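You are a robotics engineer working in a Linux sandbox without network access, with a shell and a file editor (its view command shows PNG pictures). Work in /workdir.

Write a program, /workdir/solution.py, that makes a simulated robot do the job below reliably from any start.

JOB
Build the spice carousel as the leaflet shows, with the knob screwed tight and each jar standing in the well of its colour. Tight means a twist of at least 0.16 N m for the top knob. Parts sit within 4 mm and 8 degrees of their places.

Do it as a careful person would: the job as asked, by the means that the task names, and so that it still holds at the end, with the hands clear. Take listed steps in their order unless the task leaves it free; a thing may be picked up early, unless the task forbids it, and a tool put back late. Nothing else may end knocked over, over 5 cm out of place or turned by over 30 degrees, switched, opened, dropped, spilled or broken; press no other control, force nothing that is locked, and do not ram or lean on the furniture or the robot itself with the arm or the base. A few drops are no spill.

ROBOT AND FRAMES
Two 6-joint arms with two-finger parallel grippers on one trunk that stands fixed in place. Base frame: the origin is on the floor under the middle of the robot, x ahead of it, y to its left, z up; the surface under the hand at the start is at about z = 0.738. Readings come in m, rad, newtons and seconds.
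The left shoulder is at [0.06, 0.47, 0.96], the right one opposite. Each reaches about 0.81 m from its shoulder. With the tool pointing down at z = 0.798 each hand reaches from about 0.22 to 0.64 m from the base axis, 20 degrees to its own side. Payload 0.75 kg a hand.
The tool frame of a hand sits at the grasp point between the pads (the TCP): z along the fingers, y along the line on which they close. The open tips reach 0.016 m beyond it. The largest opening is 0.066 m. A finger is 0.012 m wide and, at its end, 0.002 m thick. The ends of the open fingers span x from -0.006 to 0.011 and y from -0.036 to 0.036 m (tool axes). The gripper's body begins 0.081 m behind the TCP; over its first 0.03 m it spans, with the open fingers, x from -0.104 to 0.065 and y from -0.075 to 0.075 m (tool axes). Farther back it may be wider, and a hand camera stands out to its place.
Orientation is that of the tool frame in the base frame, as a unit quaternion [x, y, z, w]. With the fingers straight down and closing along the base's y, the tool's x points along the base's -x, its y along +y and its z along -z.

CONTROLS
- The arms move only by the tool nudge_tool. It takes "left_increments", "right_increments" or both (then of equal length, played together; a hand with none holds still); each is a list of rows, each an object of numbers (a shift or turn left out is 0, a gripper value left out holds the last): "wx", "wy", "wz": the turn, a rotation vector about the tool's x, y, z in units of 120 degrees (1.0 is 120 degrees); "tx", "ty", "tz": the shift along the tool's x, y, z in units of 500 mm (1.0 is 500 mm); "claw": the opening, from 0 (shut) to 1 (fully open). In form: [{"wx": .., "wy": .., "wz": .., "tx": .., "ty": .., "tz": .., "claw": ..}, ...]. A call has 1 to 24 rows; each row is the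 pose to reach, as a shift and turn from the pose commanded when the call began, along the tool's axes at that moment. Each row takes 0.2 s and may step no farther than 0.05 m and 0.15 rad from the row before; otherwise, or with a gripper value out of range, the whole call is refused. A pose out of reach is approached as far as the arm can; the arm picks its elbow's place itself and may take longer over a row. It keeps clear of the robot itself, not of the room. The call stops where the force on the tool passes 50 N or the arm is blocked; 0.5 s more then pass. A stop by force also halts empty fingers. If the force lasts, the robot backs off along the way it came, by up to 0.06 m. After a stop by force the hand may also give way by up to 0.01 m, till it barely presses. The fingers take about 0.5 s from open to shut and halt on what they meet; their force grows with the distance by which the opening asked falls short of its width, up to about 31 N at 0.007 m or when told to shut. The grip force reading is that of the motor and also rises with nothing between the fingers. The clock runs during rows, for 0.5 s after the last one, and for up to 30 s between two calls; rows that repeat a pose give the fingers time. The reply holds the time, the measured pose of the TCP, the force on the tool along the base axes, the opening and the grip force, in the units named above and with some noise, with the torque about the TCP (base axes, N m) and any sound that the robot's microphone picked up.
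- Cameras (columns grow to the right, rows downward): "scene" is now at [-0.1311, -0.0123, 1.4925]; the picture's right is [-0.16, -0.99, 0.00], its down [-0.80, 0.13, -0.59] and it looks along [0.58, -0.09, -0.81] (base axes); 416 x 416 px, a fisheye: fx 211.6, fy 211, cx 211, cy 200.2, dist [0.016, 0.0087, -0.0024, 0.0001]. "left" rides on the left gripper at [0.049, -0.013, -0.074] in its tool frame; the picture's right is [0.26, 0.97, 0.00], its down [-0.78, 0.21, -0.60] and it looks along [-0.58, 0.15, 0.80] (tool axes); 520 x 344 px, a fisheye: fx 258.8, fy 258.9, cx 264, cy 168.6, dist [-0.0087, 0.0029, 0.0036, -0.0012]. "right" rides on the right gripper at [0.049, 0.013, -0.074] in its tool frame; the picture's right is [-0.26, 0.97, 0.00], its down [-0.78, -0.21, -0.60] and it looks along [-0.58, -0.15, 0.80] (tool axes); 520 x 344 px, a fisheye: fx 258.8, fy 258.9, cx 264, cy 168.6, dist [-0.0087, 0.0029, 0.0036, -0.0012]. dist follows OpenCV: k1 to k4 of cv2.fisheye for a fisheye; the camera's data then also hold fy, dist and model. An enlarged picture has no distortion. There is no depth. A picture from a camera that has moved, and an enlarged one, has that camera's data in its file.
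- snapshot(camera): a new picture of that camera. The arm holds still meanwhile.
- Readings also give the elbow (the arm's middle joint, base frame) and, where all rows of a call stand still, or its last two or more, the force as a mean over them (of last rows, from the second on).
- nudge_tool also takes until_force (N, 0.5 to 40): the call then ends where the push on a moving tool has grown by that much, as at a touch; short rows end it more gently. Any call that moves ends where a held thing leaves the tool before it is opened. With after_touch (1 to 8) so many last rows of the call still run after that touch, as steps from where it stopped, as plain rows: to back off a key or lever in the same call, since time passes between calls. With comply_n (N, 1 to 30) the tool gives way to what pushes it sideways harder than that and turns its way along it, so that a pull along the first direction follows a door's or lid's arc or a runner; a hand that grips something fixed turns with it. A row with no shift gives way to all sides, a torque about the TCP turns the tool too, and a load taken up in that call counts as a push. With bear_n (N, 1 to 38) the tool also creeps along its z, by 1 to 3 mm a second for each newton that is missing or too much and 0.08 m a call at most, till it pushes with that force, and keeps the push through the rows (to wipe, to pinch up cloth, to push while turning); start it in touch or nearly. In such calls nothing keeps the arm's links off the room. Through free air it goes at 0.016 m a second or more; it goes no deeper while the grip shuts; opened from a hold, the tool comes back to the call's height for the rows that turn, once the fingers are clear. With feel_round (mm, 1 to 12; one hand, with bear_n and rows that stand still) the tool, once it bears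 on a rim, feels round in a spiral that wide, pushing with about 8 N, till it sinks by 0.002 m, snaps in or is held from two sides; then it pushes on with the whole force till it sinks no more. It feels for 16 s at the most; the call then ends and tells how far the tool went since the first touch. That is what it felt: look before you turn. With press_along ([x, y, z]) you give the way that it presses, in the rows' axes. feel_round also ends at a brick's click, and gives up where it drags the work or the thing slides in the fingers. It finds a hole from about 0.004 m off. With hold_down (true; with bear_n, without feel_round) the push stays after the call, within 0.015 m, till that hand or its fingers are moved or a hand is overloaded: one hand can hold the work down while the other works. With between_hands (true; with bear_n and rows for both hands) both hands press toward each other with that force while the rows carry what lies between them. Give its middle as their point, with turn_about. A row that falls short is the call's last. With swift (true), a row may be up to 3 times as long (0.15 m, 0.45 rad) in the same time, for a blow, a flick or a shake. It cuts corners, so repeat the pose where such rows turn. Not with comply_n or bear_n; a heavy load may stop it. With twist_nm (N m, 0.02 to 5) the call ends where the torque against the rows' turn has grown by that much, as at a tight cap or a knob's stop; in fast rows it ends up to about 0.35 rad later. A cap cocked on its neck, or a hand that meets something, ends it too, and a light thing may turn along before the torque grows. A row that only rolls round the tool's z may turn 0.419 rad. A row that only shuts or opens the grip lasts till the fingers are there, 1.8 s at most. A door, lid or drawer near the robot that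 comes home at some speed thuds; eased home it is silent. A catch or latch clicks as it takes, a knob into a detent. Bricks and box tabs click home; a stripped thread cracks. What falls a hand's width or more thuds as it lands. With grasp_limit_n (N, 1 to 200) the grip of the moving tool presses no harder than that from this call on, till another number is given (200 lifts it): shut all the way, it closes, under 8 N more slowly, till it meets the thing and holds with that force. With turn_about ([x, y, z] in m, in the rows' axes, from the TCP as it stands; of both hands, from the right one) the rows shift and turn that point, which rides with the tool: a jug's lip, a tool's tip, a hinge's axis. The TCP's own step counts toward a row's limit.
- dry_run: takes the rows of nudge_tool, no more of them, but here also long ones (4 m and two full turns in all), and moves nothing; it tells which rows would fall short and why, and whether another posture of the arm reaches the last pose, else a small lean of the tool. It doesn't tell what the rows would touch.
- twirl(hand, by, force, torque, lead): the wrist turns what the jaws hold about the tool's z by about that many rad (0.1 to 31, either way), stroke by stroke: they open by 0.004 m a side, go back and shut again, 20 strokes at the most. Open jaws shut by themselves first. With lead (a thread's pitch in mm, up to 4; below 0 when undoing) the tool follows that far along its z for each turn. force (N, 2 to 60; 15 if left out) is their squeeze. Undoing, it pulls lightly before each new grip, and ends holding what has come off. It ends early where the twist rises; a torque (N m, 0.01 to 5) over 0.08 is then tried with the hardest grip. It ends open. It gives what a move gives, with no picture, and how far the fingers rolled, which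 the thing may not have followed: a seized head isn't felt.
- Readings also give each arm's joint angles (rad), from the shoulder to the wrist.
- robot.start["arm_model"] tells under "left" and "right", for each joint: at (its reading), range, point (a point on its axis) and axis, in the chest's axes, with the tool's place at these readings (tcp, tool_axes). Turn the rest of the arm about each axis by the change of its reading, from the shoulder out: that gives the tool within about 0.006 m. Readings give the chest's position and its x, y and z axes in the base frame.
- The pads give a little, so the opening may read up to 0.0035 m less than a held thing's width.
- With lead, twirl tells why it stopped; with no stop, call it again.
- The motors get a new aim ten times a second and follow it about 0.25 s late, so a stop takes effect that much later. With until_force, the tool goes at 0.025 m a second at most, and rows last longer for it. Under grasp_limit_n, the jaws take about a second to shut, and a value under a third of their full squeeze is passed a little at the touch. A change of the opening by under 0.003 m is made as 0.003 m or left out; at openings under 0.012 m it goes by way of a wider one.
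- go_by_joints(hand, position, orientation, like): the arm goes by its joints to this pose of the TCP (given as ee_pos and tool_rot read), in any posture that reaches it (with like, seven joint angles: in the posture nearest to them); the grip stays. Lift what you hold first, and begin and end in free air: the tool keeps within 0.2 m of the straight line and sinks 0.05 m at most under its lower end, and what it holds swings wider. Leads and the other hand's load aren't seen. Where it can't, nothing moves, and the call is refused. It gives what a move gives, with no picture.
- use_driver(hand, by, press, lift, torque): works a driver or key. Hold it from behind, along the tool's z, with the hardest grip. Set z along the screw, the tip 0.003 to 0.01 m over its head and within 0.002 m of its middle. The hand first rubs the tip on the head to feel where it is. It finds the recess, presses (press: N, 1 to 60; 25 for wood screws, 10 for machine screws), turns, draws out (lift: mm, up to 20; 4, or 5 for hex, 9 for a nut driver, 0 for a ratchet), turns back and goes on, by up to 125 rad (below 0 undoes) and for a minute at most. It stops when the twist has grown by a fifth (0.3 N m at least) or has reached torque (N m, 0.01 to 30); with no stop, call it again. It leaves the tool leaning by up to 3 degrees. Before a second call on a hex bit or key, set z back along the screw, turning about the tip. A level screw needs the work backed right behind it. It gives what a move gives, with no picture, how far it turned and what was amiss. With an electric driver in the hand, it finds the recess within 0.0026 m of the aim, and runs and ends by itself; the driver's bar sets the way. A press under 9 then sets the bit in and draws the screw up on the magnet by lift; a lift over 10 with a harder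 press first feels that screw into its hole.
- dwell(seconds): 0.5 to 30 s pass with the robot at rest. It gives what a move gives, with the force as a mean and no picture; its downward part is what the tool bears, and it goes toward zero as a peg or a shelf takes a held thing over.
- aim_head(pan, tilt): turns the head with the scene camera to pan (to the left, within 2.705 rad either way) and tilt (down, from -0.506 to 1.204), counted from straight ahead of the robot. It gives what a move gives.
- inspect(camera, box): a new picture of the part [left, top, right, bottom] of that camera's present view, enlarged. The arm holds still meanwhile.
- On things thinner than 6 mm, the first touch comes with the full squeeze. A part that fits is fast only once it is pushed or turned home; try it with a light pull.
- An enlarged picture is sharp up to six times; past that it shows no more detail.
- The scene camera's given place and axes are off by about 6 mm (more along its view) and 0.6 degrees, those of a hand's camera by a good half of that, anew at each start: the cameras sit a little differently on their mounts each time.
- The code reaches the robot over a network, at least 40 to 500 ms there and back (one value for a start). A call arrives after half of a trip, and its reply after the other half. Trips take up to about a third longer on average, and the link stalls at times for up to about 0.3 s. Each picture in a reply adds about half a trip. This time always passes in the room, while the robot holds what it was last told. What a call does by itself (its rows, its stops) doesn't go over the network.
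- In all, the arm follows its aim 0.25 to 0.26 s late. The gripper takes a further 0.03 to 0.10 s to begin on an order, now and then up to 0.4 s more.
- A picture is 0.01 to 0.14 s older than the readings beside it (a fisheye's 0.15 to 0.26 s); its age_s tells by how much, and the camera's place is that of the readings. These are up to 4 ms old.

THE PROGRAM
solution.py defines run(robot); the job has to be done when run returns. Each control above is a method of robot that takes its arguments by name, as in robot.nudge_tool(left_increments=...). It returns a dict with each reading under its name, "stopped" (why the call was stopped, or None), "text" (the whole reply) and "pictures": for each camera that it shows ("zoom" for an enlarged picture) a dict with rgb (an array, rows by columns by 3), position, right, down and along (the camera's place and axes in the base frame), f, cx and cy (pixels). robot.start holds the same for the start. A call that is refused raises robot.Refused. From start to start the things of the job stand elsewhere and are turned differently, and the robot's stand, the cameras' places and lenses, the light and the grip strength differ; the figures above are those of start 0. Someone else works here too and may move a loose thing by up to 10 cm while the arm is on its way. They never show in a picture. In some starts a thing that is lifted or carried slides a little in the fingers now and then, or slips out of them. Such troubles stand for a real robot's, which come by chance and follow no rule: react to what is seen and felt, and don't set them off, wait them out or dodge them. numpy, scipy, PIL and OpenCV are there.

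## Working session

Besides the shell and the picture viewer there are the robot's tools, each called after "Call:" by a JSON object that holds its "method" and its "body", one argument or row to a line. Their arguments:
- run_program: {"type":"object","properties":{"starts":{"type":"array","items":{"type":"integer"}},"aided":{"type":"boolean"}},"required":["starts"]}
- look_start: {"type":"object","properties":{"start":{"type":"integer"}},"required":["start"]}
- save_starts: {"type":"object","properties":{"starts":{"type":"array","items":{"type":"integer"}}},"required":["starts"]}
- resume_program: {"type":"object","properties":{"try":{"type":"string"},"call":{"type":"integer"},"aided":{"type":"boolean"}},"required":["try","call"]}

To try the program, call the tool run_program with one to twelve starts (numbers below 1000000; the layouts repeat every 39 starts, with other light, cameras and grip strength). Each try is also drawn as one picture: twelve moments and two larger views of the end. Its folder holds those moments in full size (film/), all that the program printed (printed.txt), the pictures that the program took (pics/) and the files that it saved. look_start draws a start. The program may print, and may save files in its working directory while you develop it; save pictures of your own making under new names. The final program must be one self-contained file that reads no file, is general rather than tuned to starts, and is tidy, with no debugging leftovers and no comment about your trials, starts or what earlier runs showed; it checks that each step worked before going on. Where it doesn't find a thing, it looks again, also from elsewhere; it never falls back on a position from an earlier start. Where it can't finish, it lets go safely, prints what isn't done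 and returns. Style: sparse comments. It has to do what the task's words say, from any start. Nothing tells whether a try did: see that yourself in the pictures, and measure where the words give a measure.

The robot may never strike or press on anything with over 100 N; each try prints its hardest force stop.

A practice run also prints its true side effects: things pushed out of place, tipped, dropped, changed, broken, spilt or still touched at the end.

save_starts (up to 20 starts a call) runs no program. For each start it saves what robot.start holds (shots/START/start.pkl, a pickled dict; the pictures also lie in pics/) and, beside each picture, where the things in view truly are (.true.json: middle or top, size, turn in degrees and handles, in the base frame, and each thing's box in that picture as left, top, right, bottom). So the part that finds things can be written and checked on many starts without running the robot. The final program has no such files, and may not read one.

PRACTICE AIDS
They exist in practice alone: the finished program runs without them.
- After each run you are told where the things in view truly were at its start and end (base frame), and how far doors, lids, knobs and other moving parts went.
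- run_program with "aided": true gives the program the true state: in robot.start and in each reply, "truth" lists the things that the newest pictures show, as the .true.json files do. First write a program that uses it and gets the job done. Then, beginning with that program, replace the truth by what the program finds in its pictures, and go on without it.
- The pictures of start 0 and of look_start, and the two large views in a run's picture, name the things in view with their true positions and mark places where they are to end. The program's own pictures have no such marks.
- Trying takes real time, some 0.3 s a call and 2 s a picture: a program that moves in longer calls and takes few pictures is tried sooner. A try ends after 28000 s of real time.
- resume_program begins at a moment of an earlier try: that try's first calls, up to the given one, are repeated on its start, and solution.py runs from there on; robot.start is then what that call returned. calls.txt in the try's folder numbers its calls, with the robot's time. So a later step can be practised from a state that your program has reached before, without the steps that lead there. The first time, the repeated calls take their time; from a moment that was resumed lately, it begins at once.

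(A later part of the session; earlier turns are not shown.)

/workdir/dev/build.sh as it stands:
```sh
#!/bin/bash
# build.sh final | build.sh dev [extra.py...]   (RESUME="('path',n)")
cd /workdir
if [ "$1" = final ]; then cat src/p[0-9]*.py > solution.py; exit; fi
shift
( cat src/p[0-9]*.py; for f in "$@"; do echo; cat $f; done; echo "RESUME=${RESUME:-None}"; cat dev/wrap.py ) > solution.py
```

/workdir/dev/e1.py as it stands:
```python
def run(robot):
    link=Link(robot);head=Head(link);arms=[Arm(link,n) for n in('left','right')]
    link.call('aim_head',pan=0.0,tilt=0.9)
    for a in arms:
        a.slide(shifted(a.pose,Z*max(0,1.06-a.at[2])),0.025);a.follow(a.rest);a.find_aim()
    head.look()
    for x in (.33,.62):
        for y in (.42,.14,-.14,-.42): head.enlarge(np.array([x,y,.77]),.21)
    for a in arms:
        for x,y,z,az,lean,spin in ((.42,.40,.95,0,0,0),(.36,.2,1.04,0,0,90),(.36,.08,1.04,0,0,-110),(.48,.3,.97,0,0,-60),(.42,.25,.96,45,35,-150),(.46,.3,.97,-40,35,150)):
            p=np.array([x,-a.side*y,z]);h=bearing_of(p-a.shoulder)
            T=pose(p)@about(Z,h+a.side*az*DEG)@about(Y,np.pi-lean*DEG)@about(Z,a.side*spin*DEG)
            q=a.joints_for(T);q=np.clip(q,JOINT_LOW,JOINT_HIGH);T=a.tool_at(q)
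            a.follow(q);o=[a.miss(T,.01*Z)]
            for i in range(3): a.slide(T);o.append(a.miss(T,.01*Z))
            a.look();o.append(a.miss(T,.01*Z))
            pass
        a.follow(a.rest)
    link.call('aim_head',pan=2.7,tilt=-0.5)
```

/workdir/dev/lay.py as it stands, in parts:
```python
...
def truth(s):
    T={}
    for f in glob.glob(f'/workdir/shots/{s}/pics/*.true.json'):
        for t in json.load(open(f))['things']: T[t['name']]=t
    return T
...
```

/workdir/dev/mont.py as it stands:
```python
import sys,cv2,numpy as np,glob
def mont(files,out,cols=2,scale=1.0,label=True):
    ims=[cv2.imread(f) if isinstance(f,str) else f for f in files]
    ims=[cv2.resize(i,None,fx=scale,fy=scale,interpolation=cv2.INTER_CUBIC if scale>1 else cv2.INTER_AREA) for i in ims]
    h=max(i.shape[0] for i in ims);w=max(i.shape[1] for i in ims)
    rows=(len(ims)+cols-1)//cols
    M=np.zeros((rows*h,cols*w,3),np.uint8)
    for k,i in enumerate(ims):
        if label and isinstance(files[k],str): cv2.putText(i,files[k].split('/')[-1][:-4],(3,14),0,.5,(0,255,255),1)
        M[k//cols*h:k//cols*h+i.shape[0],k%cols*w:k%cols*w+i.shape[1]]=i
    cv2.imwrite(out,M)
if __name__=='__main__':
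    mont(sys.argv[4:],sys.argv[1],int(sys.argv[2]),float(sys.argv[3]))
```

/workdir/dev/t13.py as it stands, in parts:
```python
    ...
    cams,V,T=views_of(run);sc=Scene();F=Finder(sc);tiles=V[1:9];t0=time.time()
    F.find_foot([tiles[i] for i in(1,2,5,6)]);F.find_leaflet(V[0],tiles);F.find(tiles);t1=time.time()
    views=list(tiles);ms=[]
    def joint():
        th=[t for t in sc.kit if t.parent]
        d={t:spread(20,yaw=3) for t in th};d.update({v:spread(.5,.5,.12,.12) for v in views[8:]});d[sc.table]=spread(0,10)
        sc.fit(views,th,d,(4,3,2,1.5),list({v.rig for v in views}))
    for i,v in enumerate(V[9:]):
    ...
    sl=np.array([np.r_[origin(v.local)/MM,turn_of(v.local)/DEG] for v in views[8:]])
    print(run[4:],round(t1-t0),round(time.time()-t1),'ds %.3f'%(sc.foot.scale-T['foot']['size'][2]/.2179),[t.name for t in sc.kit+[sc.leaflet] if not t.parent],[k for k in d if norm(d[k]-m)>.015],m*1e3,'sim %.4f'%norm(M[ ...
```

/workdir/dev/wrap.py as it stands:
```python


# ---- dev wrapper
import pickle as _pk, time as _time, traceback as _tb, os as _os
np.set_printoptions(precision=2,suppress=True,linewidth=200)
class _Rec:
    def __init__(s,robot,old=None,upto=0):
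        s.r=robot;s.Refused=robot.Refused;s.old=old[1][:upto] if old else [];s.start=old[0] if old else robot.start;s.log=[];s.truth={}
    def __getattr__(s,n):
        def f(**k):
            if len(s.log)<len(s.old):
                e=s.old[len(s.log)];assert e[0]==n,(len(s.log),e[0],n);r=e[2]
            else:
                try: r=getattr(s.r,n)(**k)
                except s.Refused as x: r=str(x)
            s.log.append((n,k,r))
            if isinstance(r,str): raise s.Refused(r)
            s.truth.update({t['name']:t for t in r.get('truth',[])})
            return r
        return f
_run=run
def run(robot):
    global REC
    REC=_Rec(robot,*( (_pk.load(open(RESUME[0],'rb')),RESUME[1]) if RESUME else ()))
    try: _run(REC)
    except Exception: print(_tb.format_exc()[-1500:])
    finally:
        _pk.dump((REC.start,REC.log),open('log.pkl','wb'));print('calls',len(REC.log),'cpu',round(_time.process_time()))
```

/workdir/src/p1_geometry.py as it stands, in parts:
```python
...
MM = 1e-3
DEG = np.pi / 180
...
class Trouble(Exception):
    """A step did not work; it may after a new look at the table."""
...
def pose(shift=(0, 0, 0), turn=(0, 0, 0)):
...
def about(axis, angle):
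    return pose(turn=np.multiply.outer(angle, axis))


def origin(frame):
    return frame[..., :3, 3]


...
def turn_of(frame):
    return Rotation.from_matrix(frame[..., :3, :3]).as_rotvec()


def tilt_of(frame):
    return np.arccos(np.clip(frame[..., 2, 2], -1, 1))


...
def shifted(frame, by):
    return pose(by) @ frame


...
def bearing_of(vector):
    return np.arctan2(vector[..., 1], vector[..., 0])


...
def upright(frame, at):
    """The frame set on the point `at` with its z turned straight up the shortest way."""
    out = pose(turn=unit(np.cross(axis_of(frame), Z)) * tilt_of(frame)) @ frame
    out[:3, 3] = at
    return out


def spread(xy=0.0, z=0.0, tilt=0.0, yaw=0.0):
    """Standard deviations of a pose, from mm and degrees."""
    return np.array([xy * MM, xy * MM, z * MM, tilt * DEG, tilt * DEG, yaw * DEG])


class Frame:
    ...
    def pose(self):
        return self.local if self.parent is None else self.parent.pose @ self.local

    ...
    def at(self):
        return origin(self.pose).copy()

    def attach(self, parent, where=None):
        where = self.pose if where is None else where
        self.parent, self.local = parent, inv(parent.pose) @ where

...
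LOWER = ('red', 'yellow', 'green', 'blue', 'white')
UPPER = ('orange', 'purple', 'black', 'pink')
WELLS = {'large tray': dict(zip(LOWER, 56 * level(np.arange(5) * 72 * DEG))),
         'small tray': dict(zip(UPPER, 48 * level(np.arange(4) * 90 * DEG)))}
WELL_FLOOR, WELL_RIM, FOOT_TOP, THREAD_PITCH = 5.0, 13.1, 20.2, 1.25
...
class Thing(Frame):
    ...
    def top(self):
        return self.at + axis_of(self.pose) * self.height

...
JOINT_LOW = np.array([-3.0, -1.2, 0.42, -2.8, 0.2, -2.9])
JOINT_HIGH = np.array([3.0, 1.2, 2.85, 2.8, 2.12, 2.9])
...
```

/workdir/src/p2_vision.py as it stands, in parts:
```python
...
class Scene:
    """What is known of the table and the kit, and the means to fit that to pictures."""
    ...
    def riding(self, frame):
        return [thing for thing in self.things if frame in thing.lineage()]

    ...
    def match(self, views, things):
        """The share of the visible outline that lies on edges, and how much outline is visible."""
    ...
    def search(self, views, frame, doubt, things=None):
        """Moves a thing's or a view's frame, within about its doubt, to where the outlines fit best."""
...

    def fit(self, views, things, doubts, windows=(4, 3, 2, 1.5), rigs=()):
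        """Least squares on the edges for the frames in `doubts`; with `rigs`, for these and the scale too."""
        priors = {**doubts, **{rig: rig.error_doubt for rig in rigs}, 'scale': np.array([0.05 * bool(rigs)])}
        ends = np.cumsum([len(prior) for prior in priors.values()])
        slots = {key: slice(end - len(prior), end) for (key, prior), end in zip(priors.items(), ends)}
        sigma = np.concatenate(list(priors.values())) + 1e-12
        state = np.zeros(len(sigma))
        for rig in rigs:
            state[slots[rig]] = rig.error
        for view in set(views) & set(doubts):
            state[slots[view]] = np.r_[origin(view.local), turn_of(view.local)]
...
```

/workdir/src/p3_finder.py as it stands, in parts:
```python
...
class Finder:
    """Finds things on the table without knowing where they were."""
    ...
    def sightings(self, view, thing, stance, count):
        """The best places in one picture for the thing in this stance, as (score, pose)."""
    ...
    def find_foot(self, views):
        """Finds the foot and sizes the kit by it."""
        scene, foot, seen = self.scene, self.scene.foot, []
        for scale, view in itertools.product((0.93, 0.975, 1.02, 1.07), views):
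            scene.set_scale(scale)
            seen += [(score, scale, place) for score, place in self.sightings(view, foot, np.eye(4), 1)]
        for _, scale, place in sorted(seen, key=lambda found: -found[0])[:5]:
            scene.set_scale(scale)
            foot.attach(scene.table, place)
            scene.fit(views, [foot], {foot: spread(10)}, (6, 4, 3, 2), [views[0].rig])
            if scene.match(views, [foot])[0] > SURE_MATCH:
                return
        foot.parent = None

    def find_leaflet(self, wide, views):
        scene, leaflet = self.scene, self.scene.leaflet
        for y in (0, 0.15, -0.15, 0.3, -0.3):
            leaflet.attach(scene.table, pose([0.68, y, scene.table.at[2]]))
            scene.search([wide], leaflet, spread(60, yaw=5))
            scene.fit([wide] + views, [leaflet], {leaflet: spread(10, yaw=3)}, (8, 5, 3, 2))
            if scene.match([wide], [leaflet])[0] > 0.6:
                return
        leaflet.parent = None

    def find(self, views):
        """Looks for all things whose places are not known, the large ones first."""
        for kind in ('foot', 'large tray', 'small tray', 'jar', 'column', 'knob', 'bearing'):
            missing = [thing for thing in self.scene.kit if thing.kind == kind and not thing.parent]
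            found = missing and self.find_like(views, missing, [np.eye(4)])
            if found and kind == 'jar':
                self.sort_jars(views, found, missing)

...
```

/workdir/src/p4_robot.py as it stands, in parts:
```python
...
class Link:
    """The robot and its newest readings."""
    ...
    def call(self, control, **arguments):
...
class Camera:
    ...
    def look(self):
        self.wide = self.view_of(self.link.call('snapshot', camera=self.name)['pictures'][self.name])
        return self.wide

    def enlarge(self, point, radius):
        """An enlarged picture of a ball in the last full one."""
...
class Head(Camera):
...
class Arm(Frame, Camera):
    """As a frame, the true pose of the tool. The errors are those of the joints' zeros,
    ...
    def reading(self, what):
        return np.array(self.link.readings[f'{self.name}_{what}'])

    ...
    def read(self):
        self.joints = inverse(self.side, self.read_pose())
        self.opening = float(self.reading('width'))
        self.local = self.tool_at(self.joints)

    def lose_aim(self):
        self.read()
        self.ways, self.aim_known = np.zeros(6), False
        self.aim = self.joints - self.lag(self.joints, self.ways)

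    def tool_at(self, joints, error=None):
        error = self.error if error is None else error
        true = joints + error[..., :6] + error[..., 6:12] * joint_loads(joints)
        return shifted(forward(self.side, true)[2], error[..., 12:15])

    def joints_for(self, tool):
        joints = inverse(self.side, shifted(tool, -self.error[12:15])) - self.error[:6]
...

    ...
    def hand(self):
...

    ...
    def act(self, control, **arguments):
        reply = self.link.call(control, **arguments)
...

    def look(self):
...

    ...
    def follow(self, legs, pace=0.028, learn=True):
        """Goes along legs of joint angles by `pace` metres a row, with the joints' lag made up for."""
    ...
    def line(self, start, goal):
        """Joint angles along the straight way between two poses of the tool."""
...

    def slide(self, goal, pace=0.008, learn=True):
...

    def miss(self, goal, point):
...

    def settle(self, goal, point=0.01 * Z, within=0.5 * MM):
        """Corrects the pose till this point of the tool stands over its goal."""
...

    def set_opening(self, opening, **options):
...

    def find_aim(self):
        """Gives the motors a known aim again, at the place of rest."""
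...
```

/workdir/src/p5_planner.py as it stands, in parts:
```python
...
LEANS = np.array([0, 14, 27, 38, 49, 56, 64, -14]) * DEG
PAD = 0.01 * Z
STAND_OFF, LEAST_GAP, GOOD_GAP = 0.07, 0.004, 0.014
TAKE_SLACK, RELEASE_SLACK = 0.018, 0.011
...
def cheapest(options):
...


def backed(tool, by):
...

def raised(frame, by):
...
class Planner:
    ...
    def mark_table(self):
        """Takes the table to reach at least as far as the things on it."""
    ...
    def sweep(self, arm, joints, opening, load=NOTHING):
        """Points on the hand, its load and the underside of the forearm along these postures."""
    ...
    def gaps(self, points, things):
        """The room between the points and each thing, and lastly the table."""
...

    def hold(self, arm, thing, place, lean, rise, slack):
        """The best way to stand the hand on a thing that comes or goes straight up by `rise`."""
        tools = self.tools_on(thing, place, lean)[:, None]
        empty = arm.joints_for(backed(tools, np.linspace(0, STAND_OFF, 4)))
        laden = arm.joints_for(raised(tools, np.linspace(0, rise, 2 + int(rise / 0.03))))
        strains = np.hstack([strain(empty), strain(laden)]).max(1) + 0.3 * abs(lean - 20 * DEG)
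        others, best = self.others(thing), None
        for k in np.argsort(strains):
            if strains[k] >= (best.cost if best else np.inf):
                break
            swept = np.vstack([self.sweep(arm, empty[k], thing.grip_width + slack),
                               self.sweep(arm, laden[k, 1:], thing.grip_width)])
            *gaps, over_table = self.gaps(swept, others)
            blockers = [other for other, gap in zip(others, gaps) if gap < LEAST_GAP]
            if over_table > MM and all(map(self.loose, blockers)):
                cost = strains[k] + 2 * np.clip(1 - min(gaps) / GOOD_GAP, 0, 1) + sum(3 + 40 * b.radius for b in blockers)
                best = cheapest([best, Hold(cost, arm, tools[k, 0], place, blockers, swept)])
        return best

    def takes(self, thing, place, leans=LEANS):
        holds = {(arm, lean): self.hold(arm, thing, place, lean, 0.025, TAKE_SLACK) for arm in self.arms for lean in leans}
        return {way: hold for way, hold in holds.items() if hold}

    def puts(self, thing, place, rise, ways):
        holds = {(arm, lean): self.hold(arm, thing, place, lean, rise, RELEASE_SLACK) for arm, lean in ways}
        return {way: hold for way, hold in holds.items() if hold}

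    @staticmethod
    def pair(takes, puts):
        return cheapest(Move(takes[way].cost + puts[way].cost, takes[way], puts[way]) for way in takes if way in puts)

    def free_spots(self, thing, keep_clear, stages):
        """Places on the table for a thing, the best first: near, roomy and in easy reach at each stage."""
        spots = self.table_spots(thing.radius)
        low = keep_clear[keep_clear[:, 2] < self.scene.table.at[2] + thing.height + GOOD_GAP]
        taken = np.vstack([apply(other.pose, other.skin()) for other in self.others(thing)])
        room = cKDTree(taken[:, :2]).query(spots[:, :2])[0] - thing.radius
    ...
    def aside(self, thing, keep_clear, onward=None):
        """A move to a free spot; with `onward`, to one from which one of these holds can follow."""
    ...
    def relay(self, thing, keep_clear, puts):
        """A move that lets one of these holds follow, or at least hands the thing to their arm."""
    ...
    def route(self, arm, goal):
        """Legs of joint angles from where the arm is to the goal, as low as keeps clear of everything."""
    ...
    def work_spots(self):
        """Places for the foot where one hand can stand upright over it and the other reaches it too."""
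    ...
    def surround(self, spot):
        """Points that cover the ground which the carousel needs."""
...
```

```bash
cd /workdir && python3 - <<'E'
s=open('src/p3_finder.py').read()
i=s.index("    def find_leaflet(");j=s.index("    def find(self")
s=s[:i]+'''    def find_leaflet(self, views):
        scene, leaflet, tried = self.scene, self.scene.leaflet, []
        for _, place in self.sightings(views[0], leaflet, np.eye(4), 8):
            leaflet.attach(scene.table, place)
            scene.search(views[:1], leaflet, spread(15, yaw=5))
            scene.fit(views, [leaflet], {leaflet: spread(10, yaw=3)}, (8, 5, 3, 2))
            tried.append((scene.match(views, [leaflet])[0], len(tried), leaflet.local))
        match, _, leaflet.local = max(tried, default=(0, 0, None))
        if match < 0.55:
            leaflet.parent = None

'''+s[j:]
open('src/p3_finder.py','w').write(s)
E
cd dev; sed -i 's/F.find_leaflet(V\[0\],tiles)/F.find_leaflet(V[:9]);lm=sc.match(V[:9],[sc.leaflet])[0] if sc.leaflet.parent else 0/; s/,flush=True)/,"leaf %.2f"%lm,flush=True)/' t13.py;export OMP_NUM_THREADS=1 OPENBLAS_NUM_THREADS=1;python3 t13.py
```

```text
start1 8 5 ds 0.000 ['bearing', 'small tray', 'red jar'] ['pink jar'] [-7.97 -1.03  1.92] sim 1.0018 res 98.31 min 0.70 [0.07 0.07 0.14 0.03 0.03 0.02] worst 0.09 leaflet leaf 0.74
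start51 9 6 ds -0.005 ['bearing', 'pink jar'] ['white jar'] [-4.44 -3.78  3.95] sim 1.0046 res 61.00 min 0.71 [0.13 0.12 0.19 0.02 0.03 0.03] worst 0.31 white jar leaf 0.81
start52 8 5 ds -0.002 ['bearing', 'knob', 'green jar', 'purple jar'] ['white jar'] [ 3.96  1.62 -2.85] sim 1.0014 res 63.76 min 0.70 [0.35 0.23 0.27 0.06 0.13 0.16] worst 0.19 leaflet leaf 0.76
start53 8 6 ds -0.004 ['bearing'] [] [-2.04 -2.56 -1.47] sim 1.0030 res 0.31 min 0.82 [0.11 0.11 0.25 0.03 0.04 0.02] worst 0.41 leaflet leaf 0.85
start55 9 6 ds -0.006 ['bearing'] ['pink jar'] [-4.45  1.16  3.21] sim 1.0037 res 34.96 min 0.69 [0.14 0.14 0.17 0.05 0.06 0.04] worst 0.25 pink jar leaf 0.97
start57 9 5 ds -0.004 ['red jar', 'green jar', 'white jar', 'orange jar', 'purple jar', 'pink jar'] [] [ 2.38 -1.57 -0.69] sim 1.0033 res 0.24 min 0.76 [0.1  0.06 0.08 0.02 0.02 0.02] worst 0.47 leaflet leaf 0.68
start59 10 7 ds -0.007 ['bearing', 'blue jar'] [] [-6.81  3.06  2.64] sim 1.0041 res 0.33 min 0.78 [0.11 0.1  0.1  0.03 0.03 0.04] worst 0.30 leaflet leaf 0.81
start62 10 6 ds 0.001 ['small tray', 'blue jar'] [] [-1.41  1.77  0.08] sim 0.9996 res 0.30 min 0.71 [0.13 0.16 0.2  0.05 0.06 0.05] worst 0.25 leaflet leaf 0.97
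start66 10 7 ds -0.002 [] [] [ 1.94  0.43 -0.66] sim 1.0014 res 0.26 min 0.78 [0.21 0.18 0.31 0.06 0.08 0.06] worst 0.24 leaflet leaf 0.84
start70 10 7 ds -0.003 ['white jar', 'orange jar', 'pink jar'] [] [-1.46 -7.51  1.49] sim 1.0026 res 0.23 min 0.76 [0.12 0.12 0.13 0.04 0.04 0.05] worst 0.37 leaflet leaf 0.83
start75 11 8 ds -0.004 [] [] [0.96 4.81 0.26] sim 1.0020 res 0.27 min 0.77 [0.13 0.12 0.16 0.03 0.05 0.04] worst 0.53 leaflet leaf 0.87
```

```bash
cd /workdir && python3 - <<'E'
s=open('src/p2_vision.py').read()
s=s.replace('''windows=(4, 3, 2, 1.5), rigs=()):
        """Least squares on the edges for the frames in `doubts`; with `rigs`, for these and the scale too."""''','''windows=(4, 3, 2, 1.5), rigs=(), scale_doubt=0.0):
        """Least squares on the edges, for the frames in `doubts`, the errors of `rigs` and the kit's scale."""''').replace("np.array([0.05 * bool(rigs)])","np.array([scale_doubt])")
open('src/p2_vision.py','w').write(s)
s=open('src/p3_finder.py').read()
s=s.replace("(6, 4, 3, 2), [views[0].rig])","(6, 4, 3, 2), scale_doubt=0.05)")
open('src/p3_finder.py','w').write(s)
E
cd dev; sed -i 's/th=\[t for t in sc.kit if t.parent\]/th=sc.things/; s/list({v.rig for v in views}))/list({v.rig for v in views}),.05)/' t13.py;export OMP_NUM_THREADS=1 OPENBLAS_NUM_THREADS=1;python3 t13.py | cut -d'[' -f1-4,5 | sed 's/\[0.* 0.0[0-9] *\]//'
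```

```text
start1 11 8 ds -0.000 [] [] [-8.04 -0.72  2.59] sim 1.0037 res 0.32 min 0.78  worst 0.57 leaflet leaf 0.74
start51 11 9 ds -0.005 [] [] [-4.43 -3.81  3.75] sim 1.0045 res 0.31 min 0.75  worst 0.77 red jar leaf 0.87
start52 11 8 ds -0.004 [] [] [ 3.15  0.56 -0.12] sim 1.0019 res 0.28 min 0.82  worst 0.83 bearing leaf 0.80
start53 11 8 ds -0.005 ['bearing', 'black jar'] [] [-1.89 -2.33 -1.67] sim 1.0030 res 0.31 min 0.83  worst 0.82 purple jar leaf 0.87
start55 10 8 ds -0.007 [] [] [-4.07  0.59  2.85] sim 1.0031 res 0.28 min 0.82  worst 0.81 large tray leaf 0.97
start57 11 8 ds -0.004 [] [] [ 2.02 -1.81 -1.63] sim 1.0030 res 0.30 min 0.78  worst 0.76 purple jar leaf 0.74
start59 10 8 ds -0.008 [] [] [-6.88  2.43  3.15] sim 1.0042 res 0.33 min 0.81  worst 0.79 black jar leaf 0.79
start62 11 8 ds -0.002 [] [] [-2.47  1.66  1.38] sim 1.0020 res 0.32 min 0.81  worst 0.83 large tray leaf 0.98
start66 11 9 ds -0.002 [] [] [ 1.92  0.41 -0.82] sim 1.0013 res 0.26 min 0.80  worst 0.84 purple jar leaf 0.84
start70 11 8 ds -0.004 [] [] [-1.79 -7.38  1.59] sim 1.0031 res 0.26 min 0.81  worst 0.75 white jar leaf 0.95
start75 10 8 ds -0.006 [] []  worst 0.80 bearing leaf 0.88
```

```bash
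cd /workdir && cat > src/p6_worker.py <<'E'
# ---------------------------------------------------------------- looking

# Where each hand looks from to calibrate itself: x, y to its own side, height over the table (m),
# then its heading from the line to the shoulder, its lean and its spin (degrees).
LOOKOUTS = [(0.42, 0.40, 0.22, 0, 0, 0), (0.36, 0.20, 0.31, 0, 0, 90), (0.36, 0.08, 0.31, 0, 0, -110),
            (0.48, 0.30, 0.16, 0, 0, -60), (0.42, 0.25, 0.22, 45, 35, -150), (0.46, 0.30, 0.22, -40, 35, 150),
            (0.42, 0.00, 0.28, 0, 20, 0), (0.45, 0.32, 0.13, 50, 30, 0), (0.40, 0.28, 0.12, 0, 0, 130)]
VIEW_SLACK = spread(0.5, 0.5, 0.12, 0.12)
FAIR_MATCH = 0.5


class Looker:
    """Moves the arms through free air and keeps the scene up to date."""

    def __init__(self, robot):
        self.link, self.scene = Link(robot), Scene()
        self.arms = [Arm(self.link, name) for name in ('left', 'right')]
        self.head = Head(self.link, self.arms)
        self.finder, self.planner = Finder(self.scene), Planner(self.scene, self.arms)

    def rest(self, arm):
        if abs(arm.joints - arm.rest).max() > 0.1:
            arm.follow(self.planner.route(arm, arm.rest))
        if not arm.aim_known:
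            arm.find_aim()

    def travel(self, arm, tool):
        for other in self.arms:
            if other is not arm:
                self.rest(other)
        arm.follow(self.planner.route(arm, arm.joints_for(tool).clip(JOINT_LOW - 0.08, JOINT_HIGH + 0.015)))

    def table_views(self):
        for arm in self.arms:
            self.rest(arm)
        self.link.call('aim_head', pan=0.0, tilt=0.9)
        self.head.look()
        spots = itertools.product((0.33, 0.62), (0.42, 0.14, -0.14, -0.42), self.scene.table.at[2:] + 0.03)
        return [self.head.enlarge(np.array(spot), 0.21) for spot in spots]

    def hand_views(self, arm):
        """Pictures from those lookouts that are clear of everything."""
        for x, y, height, *angles in LOOKOUTS:
            spot = np.array([x, -arm.side * y, self.scene.table.at[2] + height])
            heading, lean, spin = np.array(angles) * DEG * [arm.side, 1, arm.side]
            tool = pose(spot, (bearing_of(spot - arm.shoulder) + heading) * Z) @ about(Y, np.pi - lean) @ about(Z, spin)
            joints = arm.joints_for(tool).clip(JOINT_LOW, JOINT_HIGH)
            if self.planner.gaps(self.planner.sweep(arm, joints[None], arm.opening), self.scene.things).min() > 0.02:
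                self.travel(arm, arm.tool_at(joints))
                yield arm.look()

    def calibrate(self, views):
        scene = self.scene
        doubts = {thing: spread(20, yaw=3) for thing in scene.things}
        doubts.update({view: VIEW_SLACK for view in views if view.rig is not self.head})
        doubts[scene.table] = spread(z=10)
        scene.fit(views, scene.things, doubts, rigs=self.arms + [self.head], scale_doubt=0.05)

    def first_survey(self):
        scene, finder = self.scene, self.finder
        for arm in self.arms:
            arm.follow([arm.line(arm.pose, raised(arm.pose, max(scene.table.at[2] + 0.32 - arm.at[2], 0))), arm.rest])
        for _ in range(3):
            views = self.table_views()
            finder.find_foot(views)
            if scene.foot.parent:
                break
        finder.find_leaflet([self.head.wide] + views)
        finder.find(views)
        for arm in self.arms:
            for count, view in enumerate(self.hand_views(arm), 1):
                scene.search([view], view, spread(12, 12, 4, 4), scene.things)
                scene.fit([view], scene.things, {view: spread(20, 20, 5, 5)}, (6, 4, 3, 2))
                if scene.match([view], scene.things)[0] > 0.6:
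                    views.append(view)
                if count in (1, 3):
                    self.calibrate(views)
            if sum(view.rig is arm for view in views) < 4:
                raise Trouble(f'the {arm.name} hand cannot find its bearings')
            self.calibrate(views)
        self.review(views)
        self.calibrate(views)
        self.planner.mark_table()

    def review(self, views):
        """Forgets the places of things that are not seen there, and looks for all that are missing."""
        for thing in self.scene.kit:
            if thing.parent and self.scene.match(views, [thing])[0] < FAIR_MATCH:
                thing.parent = None
        self.finder.find(views)

    def track(self, views, frame, doubt):
        """Fits a frame that should be about where it is thought to be; tells whether it was found."""
        scene, things, tried = self.scene, self.scene.riding(frame), []
        start = frame.local
        for reach in (0, 1, 3):
            frame.local = start
            if reach:
                scene.search(views[:1], frame, reach * doubt)
            scene.fit(views[:1], things, {frame: doubt}, (6, 4, 2))
            scene.fit(views, things, {frame: doubt}, (3, 2, 1.5))
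            tried.append((scene.match(views[:1], things)[0], reach, frame.local))
            if tried[-1][0] > 0.75:
                break
        match, _, best = max(tried)
        frame.local = best if match > FAIR_MATCH else start
        return match > FAIR_MATCH


E
cat > src/p7_job.py <<'E'
# ---------------------------------------------------------------- the job

STACK = ('bearing', 'large tray', 'column', 'small tray', 'knob')
STEPS = ('bearing', 'large tray', *LOWER, 'column', 'small tray', 'knob', *UPPER)
HOVER = 0.015


class Builder(Looker):
    def locate(self, arm, thing):
        before = thing.at
        if not self.track([arm.look()], thing, spread(3, yaw=2 * (thing.kind in WELLS))):
            raise Trouble(f'the {thing.name} is no longer where it was')
        return thing.at - before

    def grip(self, thing, hold):
        arm, tool = hold.arm, hold.tool
        arm.set_opening(thing.grip_width + TAKE_SLACK)
        self.travel(arm, backed(tool, STAND_OFF))
        for distance in (0.025, 0):
            tool = shifted(tool, self.locate(arm, thing))
            arm.slide(backed(tool, distance))
        arm.settle(tool, within=0.8 * MM)
        arm.set_opening(0)
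        if not -5 * MM < arm.opening - thing.grip_width < 4 * MM:
            raise Trouble(f'the fingers missed the {thing.name}')
        thing.attach(arm)
        thing.local[1, 3] = 0

    def take(self, thing, hold):
        self.grip(thing, hold)
        hold.arm.slide(raised(hold.arm.pose, 0.025))
        self.gauge(hold.arm, thing)

    def gauge(self, arm, thing):
        """Measures how a thing sits in the hand."""
        views = [arm.look()]
        if not self.track(views, thing, spread(1.5, 1.5, 2, 2 * (thing.kind in WELLS))):
            raise Trouble(f'the {thing.name} does not sit well in the hand')
        return views

    def tool_for(self, thing, spot):
        """The tool's pose that stands the held thing upright on this spot."""
        return upright(thing.pose, spot) @ inv(thing.local)

    def release(self, arm, thing, support):
        arm.set_opening(thing.grip_width + RELEASE_SLACK)
        thing.attach(support, upright(thing.pose, self.seat_of(thing) if support is not self.scene.table else
                                      np.r_[thing.at[:2], support.at[2]]))
        arm.slide(backed(arm.pose, STAND_OFF), 0.012)

    def support_of(self, thing):
        if thing.colour:
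            return self.scene.parts['large tray' if thing.colour in LOWER else 'small tray']
        return self.scene.foot

    def seat_of(self, thing):
        scene, support = self.scene, self.support_of(thing)
        if thing.colour:
            return origin(support.pose @ pose((WELLS[support.kind][thing.colour] + WELL_FLOOR * Z) * scene.mm))
        below = STACK[:STACK.index(thing.kind)]
        return support.at + (FOOT_TOP * scene.mm + sum(scene.parts[kind].height for kind in below)) * Z

    def set_down(self, thing, hold):
        arm = hold.arm
        self.travel(arm, raised(hold.tool, 0.025))
        self.gauge(arm, thing)
        tool = self.tool_for(thing, origin(hold.place))
        arm.slide(raised(tool, 6 * MM))
        arm.slide(tool, 0.003, learn=False)
        self.release(arm, thing, self.scene.table)

    def clear_away(self, thing, keep_clear, onward=None, depth=0):
        """Moves a thing to a free spot, and first whatever is in the way of that."""
        for _ in range(4 if depth < 3 else 0):
            move = self.planner.relay(thing, keep_clear, onward) if onward else self.planner.aside(thing, keep_clear)
            if not move:
                break
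            if not move.take.blockers:
                self.take(thing, move.take)
                return self.set_down(thing, move.put)
            self.clear_away(move.take.blockers[0], np.vstack([keep_clear, move.take.swept]), depth=depth + 1)
        raise Trouble(f'there is no way to move the {thing.name}')

    def place_foot(self):
        """Slides the foot to where both arms can work on it; it is too heavy to lift."""
        scene, planner, foot = self.scene, self.planner, self.scene.foot
        spot = planner.work_spots()[0]
        for blocker in spot.blockers:
            if blocker.distance(spot.ground).min() < 0.01:
                self.clear_away(blocker, spot.ground)
        while norm(spot.at - foot.at) > 0.012:
            hold = planner.drag(spot.at - foot.at)
            if hold.blockers:
                self.clear_away(hold.blockers[0], np.vstack([spot.ground, hold.swept]))
                continue
            arm = hold.arm
            self.grip(foot, hold)
            for _ in range(3):
                if norm((spot.at - foot.at)[:2]) > 4 * MM:
                    arm.slide(shifted(arm.pose, spot.at - foot.at), 0.006, learn=False)
            self.release(arm, foot, scene.table)
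            self.locate(arm, foot)

    def thread_on(self, thing, hold):
        scene, arm, foot = self.scene, hold.arm, self.scene.foot
        self.travel(arm, raised(hold.tool, foot.top[2] + HOVER - origin(hold.place)[2]))
        views = self.gauge(arm, thing)
        self.track(views, foot, spread(1))
        arm.slide(self.tool_for(thing, foot.top + 8 * MM * Z))
        tool = self.tool_for(thing, foot.top + 4 * MM * Z)
        arm.settle(tool, origin(thing.local))
        self.gauge(arm, thing)
        arm.slide(raised(tool, -11 * MM), 0.003, learn=False)
        self.gauge(arm, thing)
        arm.slide(raised(tool, -30 * MM), 0.003, learn=False)
        self.gauge(arm, thing)
        arm.slide(shifted(tool, self.seat_of(thing) - foot.top - 3 * MM * Z), 0.008, learn=False)
        self.gauge(arm, thing)
        self.release(arm, thing, foot)

    def set_in_well(self, jar, hold):
        arm, tray = hold.arm, self.support_of(jar)
        self.travel(arm, raised(hold.tool, 0.025))
        views = self.gauge(arm, jar)
        self.track(views, tray, spread(1, yaw=3))
        tool = self.tool_for(jar, self.seat_of(jar))
        arm.slide(raised(tool, 14 * MM))
        arm.settle(raised(tool, 12 * MM), origin(jar.local))
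        arm.slide(tool, 0.003, learn=False)
        self.gauge(arm, jar)
        self.release(arm, jar, tray)

    def screw_on(self, knob, hold):
        scene, arm, foot = self.scene, hold.arm, self.scene.foot
        self.travel(arm, raised(hold.tool, foot.top[2] + HOVER - origin(hold.place)[2]))
        views = self.gauge(arm, knob)
        self.track(views, foot, spread(1))
        tool = self.tool_for(knob, foot.top + 4 * MM * Z)
        arm.slide(raised(tool, 3 * MM))
        arm.settle(tool, origin(knob.local))
        arm.slide(raised(tool, -7 * MM), 0.002, learn=False)
        self.gauge(arm, knob)
        for _ in range(4):
            print(arm.act('twirl', hand=arm.name, by=25, force=15, torque=0.25, lead=THREAD_PITCH * scene.foot.scale)['text'][-400:])
            arm.look()
        arm.lose_aim()
        self.release(arm, knob, foot)

    def bring(self, thing):
        scene, planner = self.scene, self.planner
        for _ in range(6):
            seat, keep_clear = self.seat_of(thing), planner.surround(scene.foot.at)
            rise = 0.025 if thing.colour else scene.foot.top[2] + HOVER - seat[2]
            puts = planner.puts(thing, pose(seat), rise, itertools.product(self.arms, [0] if thing.kind == 'knob' else LEANS))
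            if not puts:
                break
            move = planner.pair(planner.takes(thing, thing.pose, {lean for _, lean in puts}), puts)
            if not move:
                self.clear_away(thing, keep_clear, puts)
            elif move.take.blockers or move.put.blockers:
                blocker = (move.take.blockers + move.put.blockers)[0]
                self.clear_away(blocker, np.vstack([keep_clear, move.take.swept, move.put.swept]))
            else:
                self.take(thing, move.take)
                return {'jar': self.set_in_well, 'knob': self.screw_on}.get(thing.kind, self.thread_on)(thing, move.put)
        raise Trouble(f'the {thing.name} cannot be brought to its place')

    def build(self):
        self.first_survey()
        self.place_foot()
        for step in STEPS:
            self.bring({**self.scene.parts, **self.scene.jars}[step])
        for arm in self.arms:
            self.rest(arm)


def run(robot):
    Builder(robot).build()
E
python3 - <<'E'
s=open('/workdir/src/p5_planner.py').read()
s=s.replace('''    def hold(self, arm, thing, place, lean, rise, slack):
        """The best way to stand the hand on a thing that comes or goes straight up by `rise`."""''','''    def hold(self, arm, thing, place, lean, way, slack):
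        """The best way to stand the hand on a thing that comes or goes straight along `way`."""''')
s=s.replace("arm.joints_for(raised(tools, np.linspace(0, rise, 2 + int(rise / 0.03))))","arm.joints_for(shifted(tools, np.linspace(0, way, 2 + int(norm(way) / 0.03))))")
s=s.replace("lean, 0.025, TAKE_SLACK)","lean, 0.025 * Z, TAKE_SLACK)").replace("lean, rise, RELEASE_SLACK)","lean, rise * Z, RELEASE_SLACK)")
s=s.replace('''    @staticmethod
    def pair(''','''    def drag(self, way):
        foot = self.scene.foot
        return cheapest(self.hold(arm, foot, foot.pose, lean, way, TAKE_SLACK) for arm in self.arms for lean in LEANS[4:6])

    @staticmethod
    def pair(''')
open('/workdir/src/p5_planner.py','w').write(s)
E
cat > dev/trace.py <<'E'

# ---- dev trace
_NAMES={'carousel foot':'foot','thrust bearing':'bearing','wooden column':'column','large carousel tray':'large tray','small carousel tray':'small tray','top knob':'knob'}
_NAMES.update({s+' jar':c+' jar' for s,c in zip('paprika turmeric oregano cumin ginger cayenne sumac cloves nutmeg'.split(),LOWER+UPPER)})
_TF=None;_DEPTH=[0];HOOK=None
def _tr(*a):
    global _TF
    _TF=_TF or open('trace.txt','w')
    print(len(REC.log),' '*_DEPTH[0],*a,file=_TF,flush=True)
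def _truth(t):
    for k,v in REC.truth.items():
        if _NAMES.get(k)==t.name: return f"| truth d {((t.middle-v['centre'])*1e3).round(1)} tilt {v['tilt']}"
    return ''
def _desc(x):
    if isinstance(x,(Thing,Arm)): return x.name
    if isinstance(x,Hold): return f'{x.arm.name} lean {(np.pi-tilt_of(x.tool))/DEG:.0f} at {origin(x.place).round(3).tolist()} cost {x.cost:.1f}'
    return ''
def _wrap(cls,name):
    f=getattr(cls,name,None)
    if not f: return
    def g(s,*a,**k):
        _tr(name,*map(_desc,a));_DEPTH[0]+=1
        try: return f(s,*a,**k)
        except Trouble as e:
            if not getattr(e,'told',0): e.told=1;_tr('TROUBLE',e)
            raise
        finally: _DEPTH[0]-=1
    setattr(cls,name,g)
for _n in 'first_survey survey grip set_down clear_away place_foot thread_on set_in_well screw_on bring recover'.split(): _wrap(Builder,_n)
_track=Looker.track
def _track2(s,views,frame,doubt,*a,**k):
    b=frame.pose;r=_track(s,views,frame,doubt,*a,**k);m=s.scene.match(views[:1],s.scene.riding(frame))
    _tr('track',frame.name,'in',getattr(frame.parent,'name','table'),'by',views[0].rig.name,'ok' if r else 'LOST','m %.2f sh %.1f'%m,'moved',((frame.at-origin(b))*1e3).round(1),(turn_of(frame.pose@inv(b))/DEG).round(1),'tilt %.1f'%(tilt_of(frame.pose)/DEG),'h %.1f'%((frame.at[2]-s.scene.table.at[2])*1e3),_truth(frame))
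    if HOOK: HOOK(s,views,frame)
    return r
Looker.track=_track2
_slide=Arm.slide
def _slide2(s,goal,pace=0.008,learn=True):
    _slide(s,goal,pace,learn)
    if not learn: _tr('contact slide miss',(s.miss(goal,PAD)*1e3).round(1),'F',s.reading('wrist_force'))
Arm.slide=_slide2
_settle=Arm.settle
def _settle2(s,goal,point=PAD,**k):
    n=len(REC.log);r=_settle(s,goal,point,**k);_tr('settle',len(REC.log)-n,(s.miss(goal,point)*1e3).round(1));return r
Arm.settle=_settle2
_open=Arm.set_opening
def _open2(s,o,**k):
    _open(s,o,**k)
    if o==0:_tr('shut',s.opening,s.reading('gripper_force'))
Arm.set_opening=_open2
E
dev/build.sh dev dev/trace.py; python3 -c "import solution"
```

```text
(no output)
```

Call:
{"method": "run_program", "body": {
  "starts": [1],
  "aided": true
}}

```text
start 1: the program ran to its end; ended at 324 s after 152 calls; force stops 0; side effects: carousel foot is still touched; picture: runs/012_start1/film.png
truly, at the start (base frame, m): carousel foot middle [0.429, 0.017, 0.846], turned -89.0 degrees; thrust bearing middle [0.356, -0.128, 0.749], turned -5.0 degrees; wooden column middle [0.454, -0.15, 0.774], turned 131.0 degrees; paprika jar middle [0.427, 0.228, 0.776], turned 166.0 degrees; turmeric jar middle [0.301, -0.367, 0.776], turned 144.0 degrees; oregano jar middle [0.332, 0.442, 0.776], turned -11.0 degrees; cumin jar middle [0.269, -0.161, 0.776], turned 26.0 degrees; ginger jar middle [0.566, -0.121, 0.776], turned 147.0 degrees; large carousel tray middle [0.601, 0.416, 0.76], turned -118.0 degrees; cayenne jar middle [0.315, 0.009, 0.776], turned -104.0 degrees; sumac jar middle [0.538, 0.126, 0.776], turned -13.0 degrees; cloves jar middle [0.564, 0.231, 0.776], turned 66.0 degrees; nutmeg jar middle [0.322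, 0.373, 0.776], turned -107.0 degrees; small carousel tray middle [0.463, -0.267, 0.781], turned 83.0 degrees; top knob middle [0.347, 0.21, 0.754], turned -124.0 degrees; leaflet middle [0.746, -0.028, 0.877], turned -91.0 degrees
truly, at the end (base frame, m): carousel foot middle [0.328, 0.011, 0.846], turned -85.0 degrees; thrust bearing middle [0.328, 0.011, 0.93], turned -97.0 degrees; wooden column middle [0.454, -0.15, 0.774], turned 131.0 degrees; paprika jar middle [0.427, 0.228, 0.776], turned 166.0 degrees; turmeric jar middle [0.301, -0.367, 0.776], turned 144.0 degrees; oregano jar middle [0.332, 0.442, 0.776], turned -11.0 degrees; cumin jar middle [0.269, -0.161, 0.776], turned 26.0 degrees; ginger jar middle [0.566, -0.121, 0.776], turned 147.0 degrees; large carousel tray middle [0.601, 0.416, 0.76], turned -118.0 degrees; cayenne jar middle [0.301, -0.257, 0.776], turned -123.0 degrees; sumac jar middle [0.538, 0.126, 0.776], turned -13.0 degrees; cloves jar middle [0.564, 0.231, 0.776], turned 66.0 degrees; nutmeg jar middle [0.322, 0.373, 0.776], turned -107.0 degrees; small carousel tray middle [0.463, -0.267, 0.781], turned 83.0 degrees; top knob middle [0.347, 0.21, 0.754], turned -124.0 degrees; leaflet middle [0.746, -0.028, 0.877], turned -91.0 degrees
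g
    try: return f(s,*a,**k)
                ~^^^^^^^^^^
  File "solution.py", line 1434, in bring
    return {'jar': self.set_in_well, 'knob': self.screw_on}.get(thing.kind, self.thread_on)(thing, move.put)
           ~~~~~~~~~~~~~~~~~~~~~~~~~~~~~~~~~~~~~~~~~~~~~~~~~~~~~~~~~~~~~~~~~~~~~~~~~~~~~~~~^^^^^^^^^^^^^^^^^
  File "solution.py", line 1471, in g
    try: return f(s,*a,**k)
                ~^^^^^^^^^^
  File "solution.py", line 1386, in thread_on
    arm.slide(shifted(tool, self.seat_of(thing) - foot.top - 3 * MM * Z), 0.008, learn=False)
    ~~~~~~~~~^^^^^^^^^^^^^^^^^^^^^^^^^^^^^^^^^^^^^^^^^^^^^^^^^^^^^^^^^^^^^^^^^^^^^^^^^^^^^^^^
  File "solution.py", line 1487, in _slide2
    _slide(s,goal,pace,learn)
    ~~~~~~^^^^^^^^^^^^^^^^^^^
  File "solution.py", line 932, in slide
    self.follow([self.line(self.pose, goal)[1:]], pace, learn)
    ~~~~~~~~~~~^^^^^^^^^^^^^^^^^^^^^^^^^^^^^^^^^^^^^^^^^^^^^^^
  File "solution.py", line 920, in follow
    self.send(np.array(aims[first:first + 24]))
    ~~~~~~~~~^^^^^^^^^^^^^^^^^^^^^^^^^^^^^^^^^^
  File "solution.py", line 903, in send
    self.act('nudge_tool', **{f'{self.name}_increments': rows}, **options)
    ~~~~~~~~^^^^^^^^^^^^^^^^^^^^^^^^^^^^^^^^^^^^^^^^^^^^^^^^^^^^^^^^^^^^^^
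  File "solution.py", line 890, in act
    raise Trouble(f'the {self.name} arm stopped: {reply["stopped"]}')
<run_path>.Trouble: the left arm stopped: stopped in row 13 (left hand): the held thing left the tool; the commanded pose is now the measured one

calls 152 cpu 30
```

```bash
cd /workdir; wc -l src/*; cat runs/012_start1/trace.txt; python3 dev/mont.py dev/m.png 4 .9 $(ls runs/012_start1/pics/*.png | tail -12)
```

```text
  344 src/p1_geometry.py
  245 src/p2_vision.py
  162 src/p3_finder.py
  218 src/p4_robot.py
  191 src/p5_planner.py
  109 src/p6_worker.py
  178 src/p7_job.py
 1447 total
0  first_survey
83  place_foot
83   clear_away orange jar 
83    grip orange jar right lean 0 at [0.308, 0.008, 0.746] cost 0.2
88     track orange jar in table by right ok m 0.81 sh 1.0 moved [-0.2 -0.5  0. ] [-0. -0.  0.] tilt 0.0 h 0.0 | truth d [-7.3 -1.1  1.8] tilt 0
91     track orange jar in table by right ok m 0.93 sh 1.0 moved [-0.1 -0.1  0. ] [-0. -0.  0.] tilt 0.0 h 0.0 | truth d [-7.4 -1.2  1.8] tilt 0
92     settle 0 [-0.1 -0.4 -1.1]
93     shut 0.0378 31.2
96    track orange jar in right by right ok m 0.92 sh 0.9 moved [-0.  -0.6 -0.8] [-0.7  0.3  0. ] tilt 1.2 h 20.7 | truth d [-7.9 -1.3  0.5] tilt 0
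96    set_down orange jar right lean 0 at [0.29, -0.26, 0.746] cost 0.2
99     track orange jar in right by right ok m 0.92 sh 0.9 moved [-0.1  0.5  0.1] [-0.  -0.2  0. ] tilt 1.0 h 24.8 | truth d [-8.9 -1.2 -0.4] tilt 0
101     contact slide miss [-0.6  0.1 -1. ] F [1.3 0.  3.6]
103   grip foot right lean 49 at [0.421, 0.016, 0.746] cost 0.7
107    track foot in table by right ok m 0.92 sh 0.8 moved [0.4 0.5 0. ] [ 0.  0. -0.] tilt 0.0 h 0.0 | truth d [-7.7 -0.7  1.7] tilt 0
110    track foot in table by right ok m 0.96 sh 0.7 moved [0.1 0.  0. ] [ 0. -0. -0.] tilt 0.0 h 0.0 | truth d [-7.6 -0.7  1.7] tilt 0
113    settle 2 [-0.2 -0.3 -0.6]
114    shut 0.0088 31.1
115   contact slide miss [-10.8   6.3   1.2] F [ 9.7  4.5 -7.1]
116   contact slide miss [-7.2  4.6  1.3] F [ 8.3  4.3 -6.5]
117   contact slide miss [-6.1  3.7  1.2] F [ 8.2  5.9 -8.1]
121   track foot in table by right ok m 0.94 sh 0.8 moved [ 5.1 -6.1  0. ] [-0.  0.  0.] tilt 0.0 h 0.0 | truth d [-6.7 -2.7  1.7] tilt 0
121  bring bearing
121   grip bearing left lean 49 at [0.348, -0.129, 0.746] cost 1.9
128    track bearing in table by left ok m 0.69 sh 1.0 moved [-0.4 -2.1  0. ] [ 0. -0.  0.] tilt 0.0 h 0.0 | truth d [-8.  -2.7  1.9] tilt 0
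131    track bearing in table by left ok m 0.66 sh 1.0 moved [-0.4  0.6  0. ] [ 0. -0.  0.] tilt 0.0 h 0.0 | truth d [-8.4 -2.1  1.9] tilt 0
133    settle 1 [ 0.2  0.4 -0.6]
134    shut 0.0374 30.7
137   track bearing in left by left ok m 0.84 sh 0.8 moved [-0.   0.5  0.7] [-0.2  0.1  0. ] tilt 0.3 h 21.3 | truth d [-8.1 -1.5  2.2] tilt 0
137   thread_on bearing left lean 49 at [0.32, 0.009, 0.765] cost 1.9
141    track bearing in left by left ok m 0.83 sh 0.8 moved [ 0.4  1.  -0. ] [ 0.2 -0.1 -0. ] tilt 1.0 h 217.2 | truth d [-6.6 -1.1  2.1] tilt 1
141    track foot in table by left ok m 0.82 sh 0.1 moved [-0.8  0.7 -0. ] [-0. -0.  0.] tilt 0.0 h 0.0 | truth d [-7.4 -1.9  1.7] tilt 0
143    settle 1 [ 0.3 -0.4 -0.2]
145    track bearing in left by left ok m 0.81 sh 0.8 moved [ 0.8 -0.1  0.1] [0.2 0.  0. ] tilt 0.7 h 207.1 | truth d [-6.  -0.7  2. ] tilt 1
146    contact slide miss [ 0.2 -1.3  1.6] F [0.1 0.2 2.1]
148    track bearing in left by left ok m 0.81 sh 0.8 moved [-0.2  0.2 -0. ] [ 0.1 -0.   0. ] tilt 0.6 h 194.3 | truth d [-7.  -0.4  2.2] tilt 1
149    contact slide miss [ -0.9  -0.4 -12.5] F [ 0.   3.3 14.8]
151    track bearing in left by left ok m 0.86 sh 0.7 moved [-0.2 -0.4  0.2] [-0.1 -0.1  0. ] tilt 0.7 h 189.6 | truth d [-6.2 -0.8  2.5] tilt 1
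152    TROUBLE the left arm stopped: stopped in row 13 (left hand): the held thing left the tool; the commanded pose is now the measured one
```

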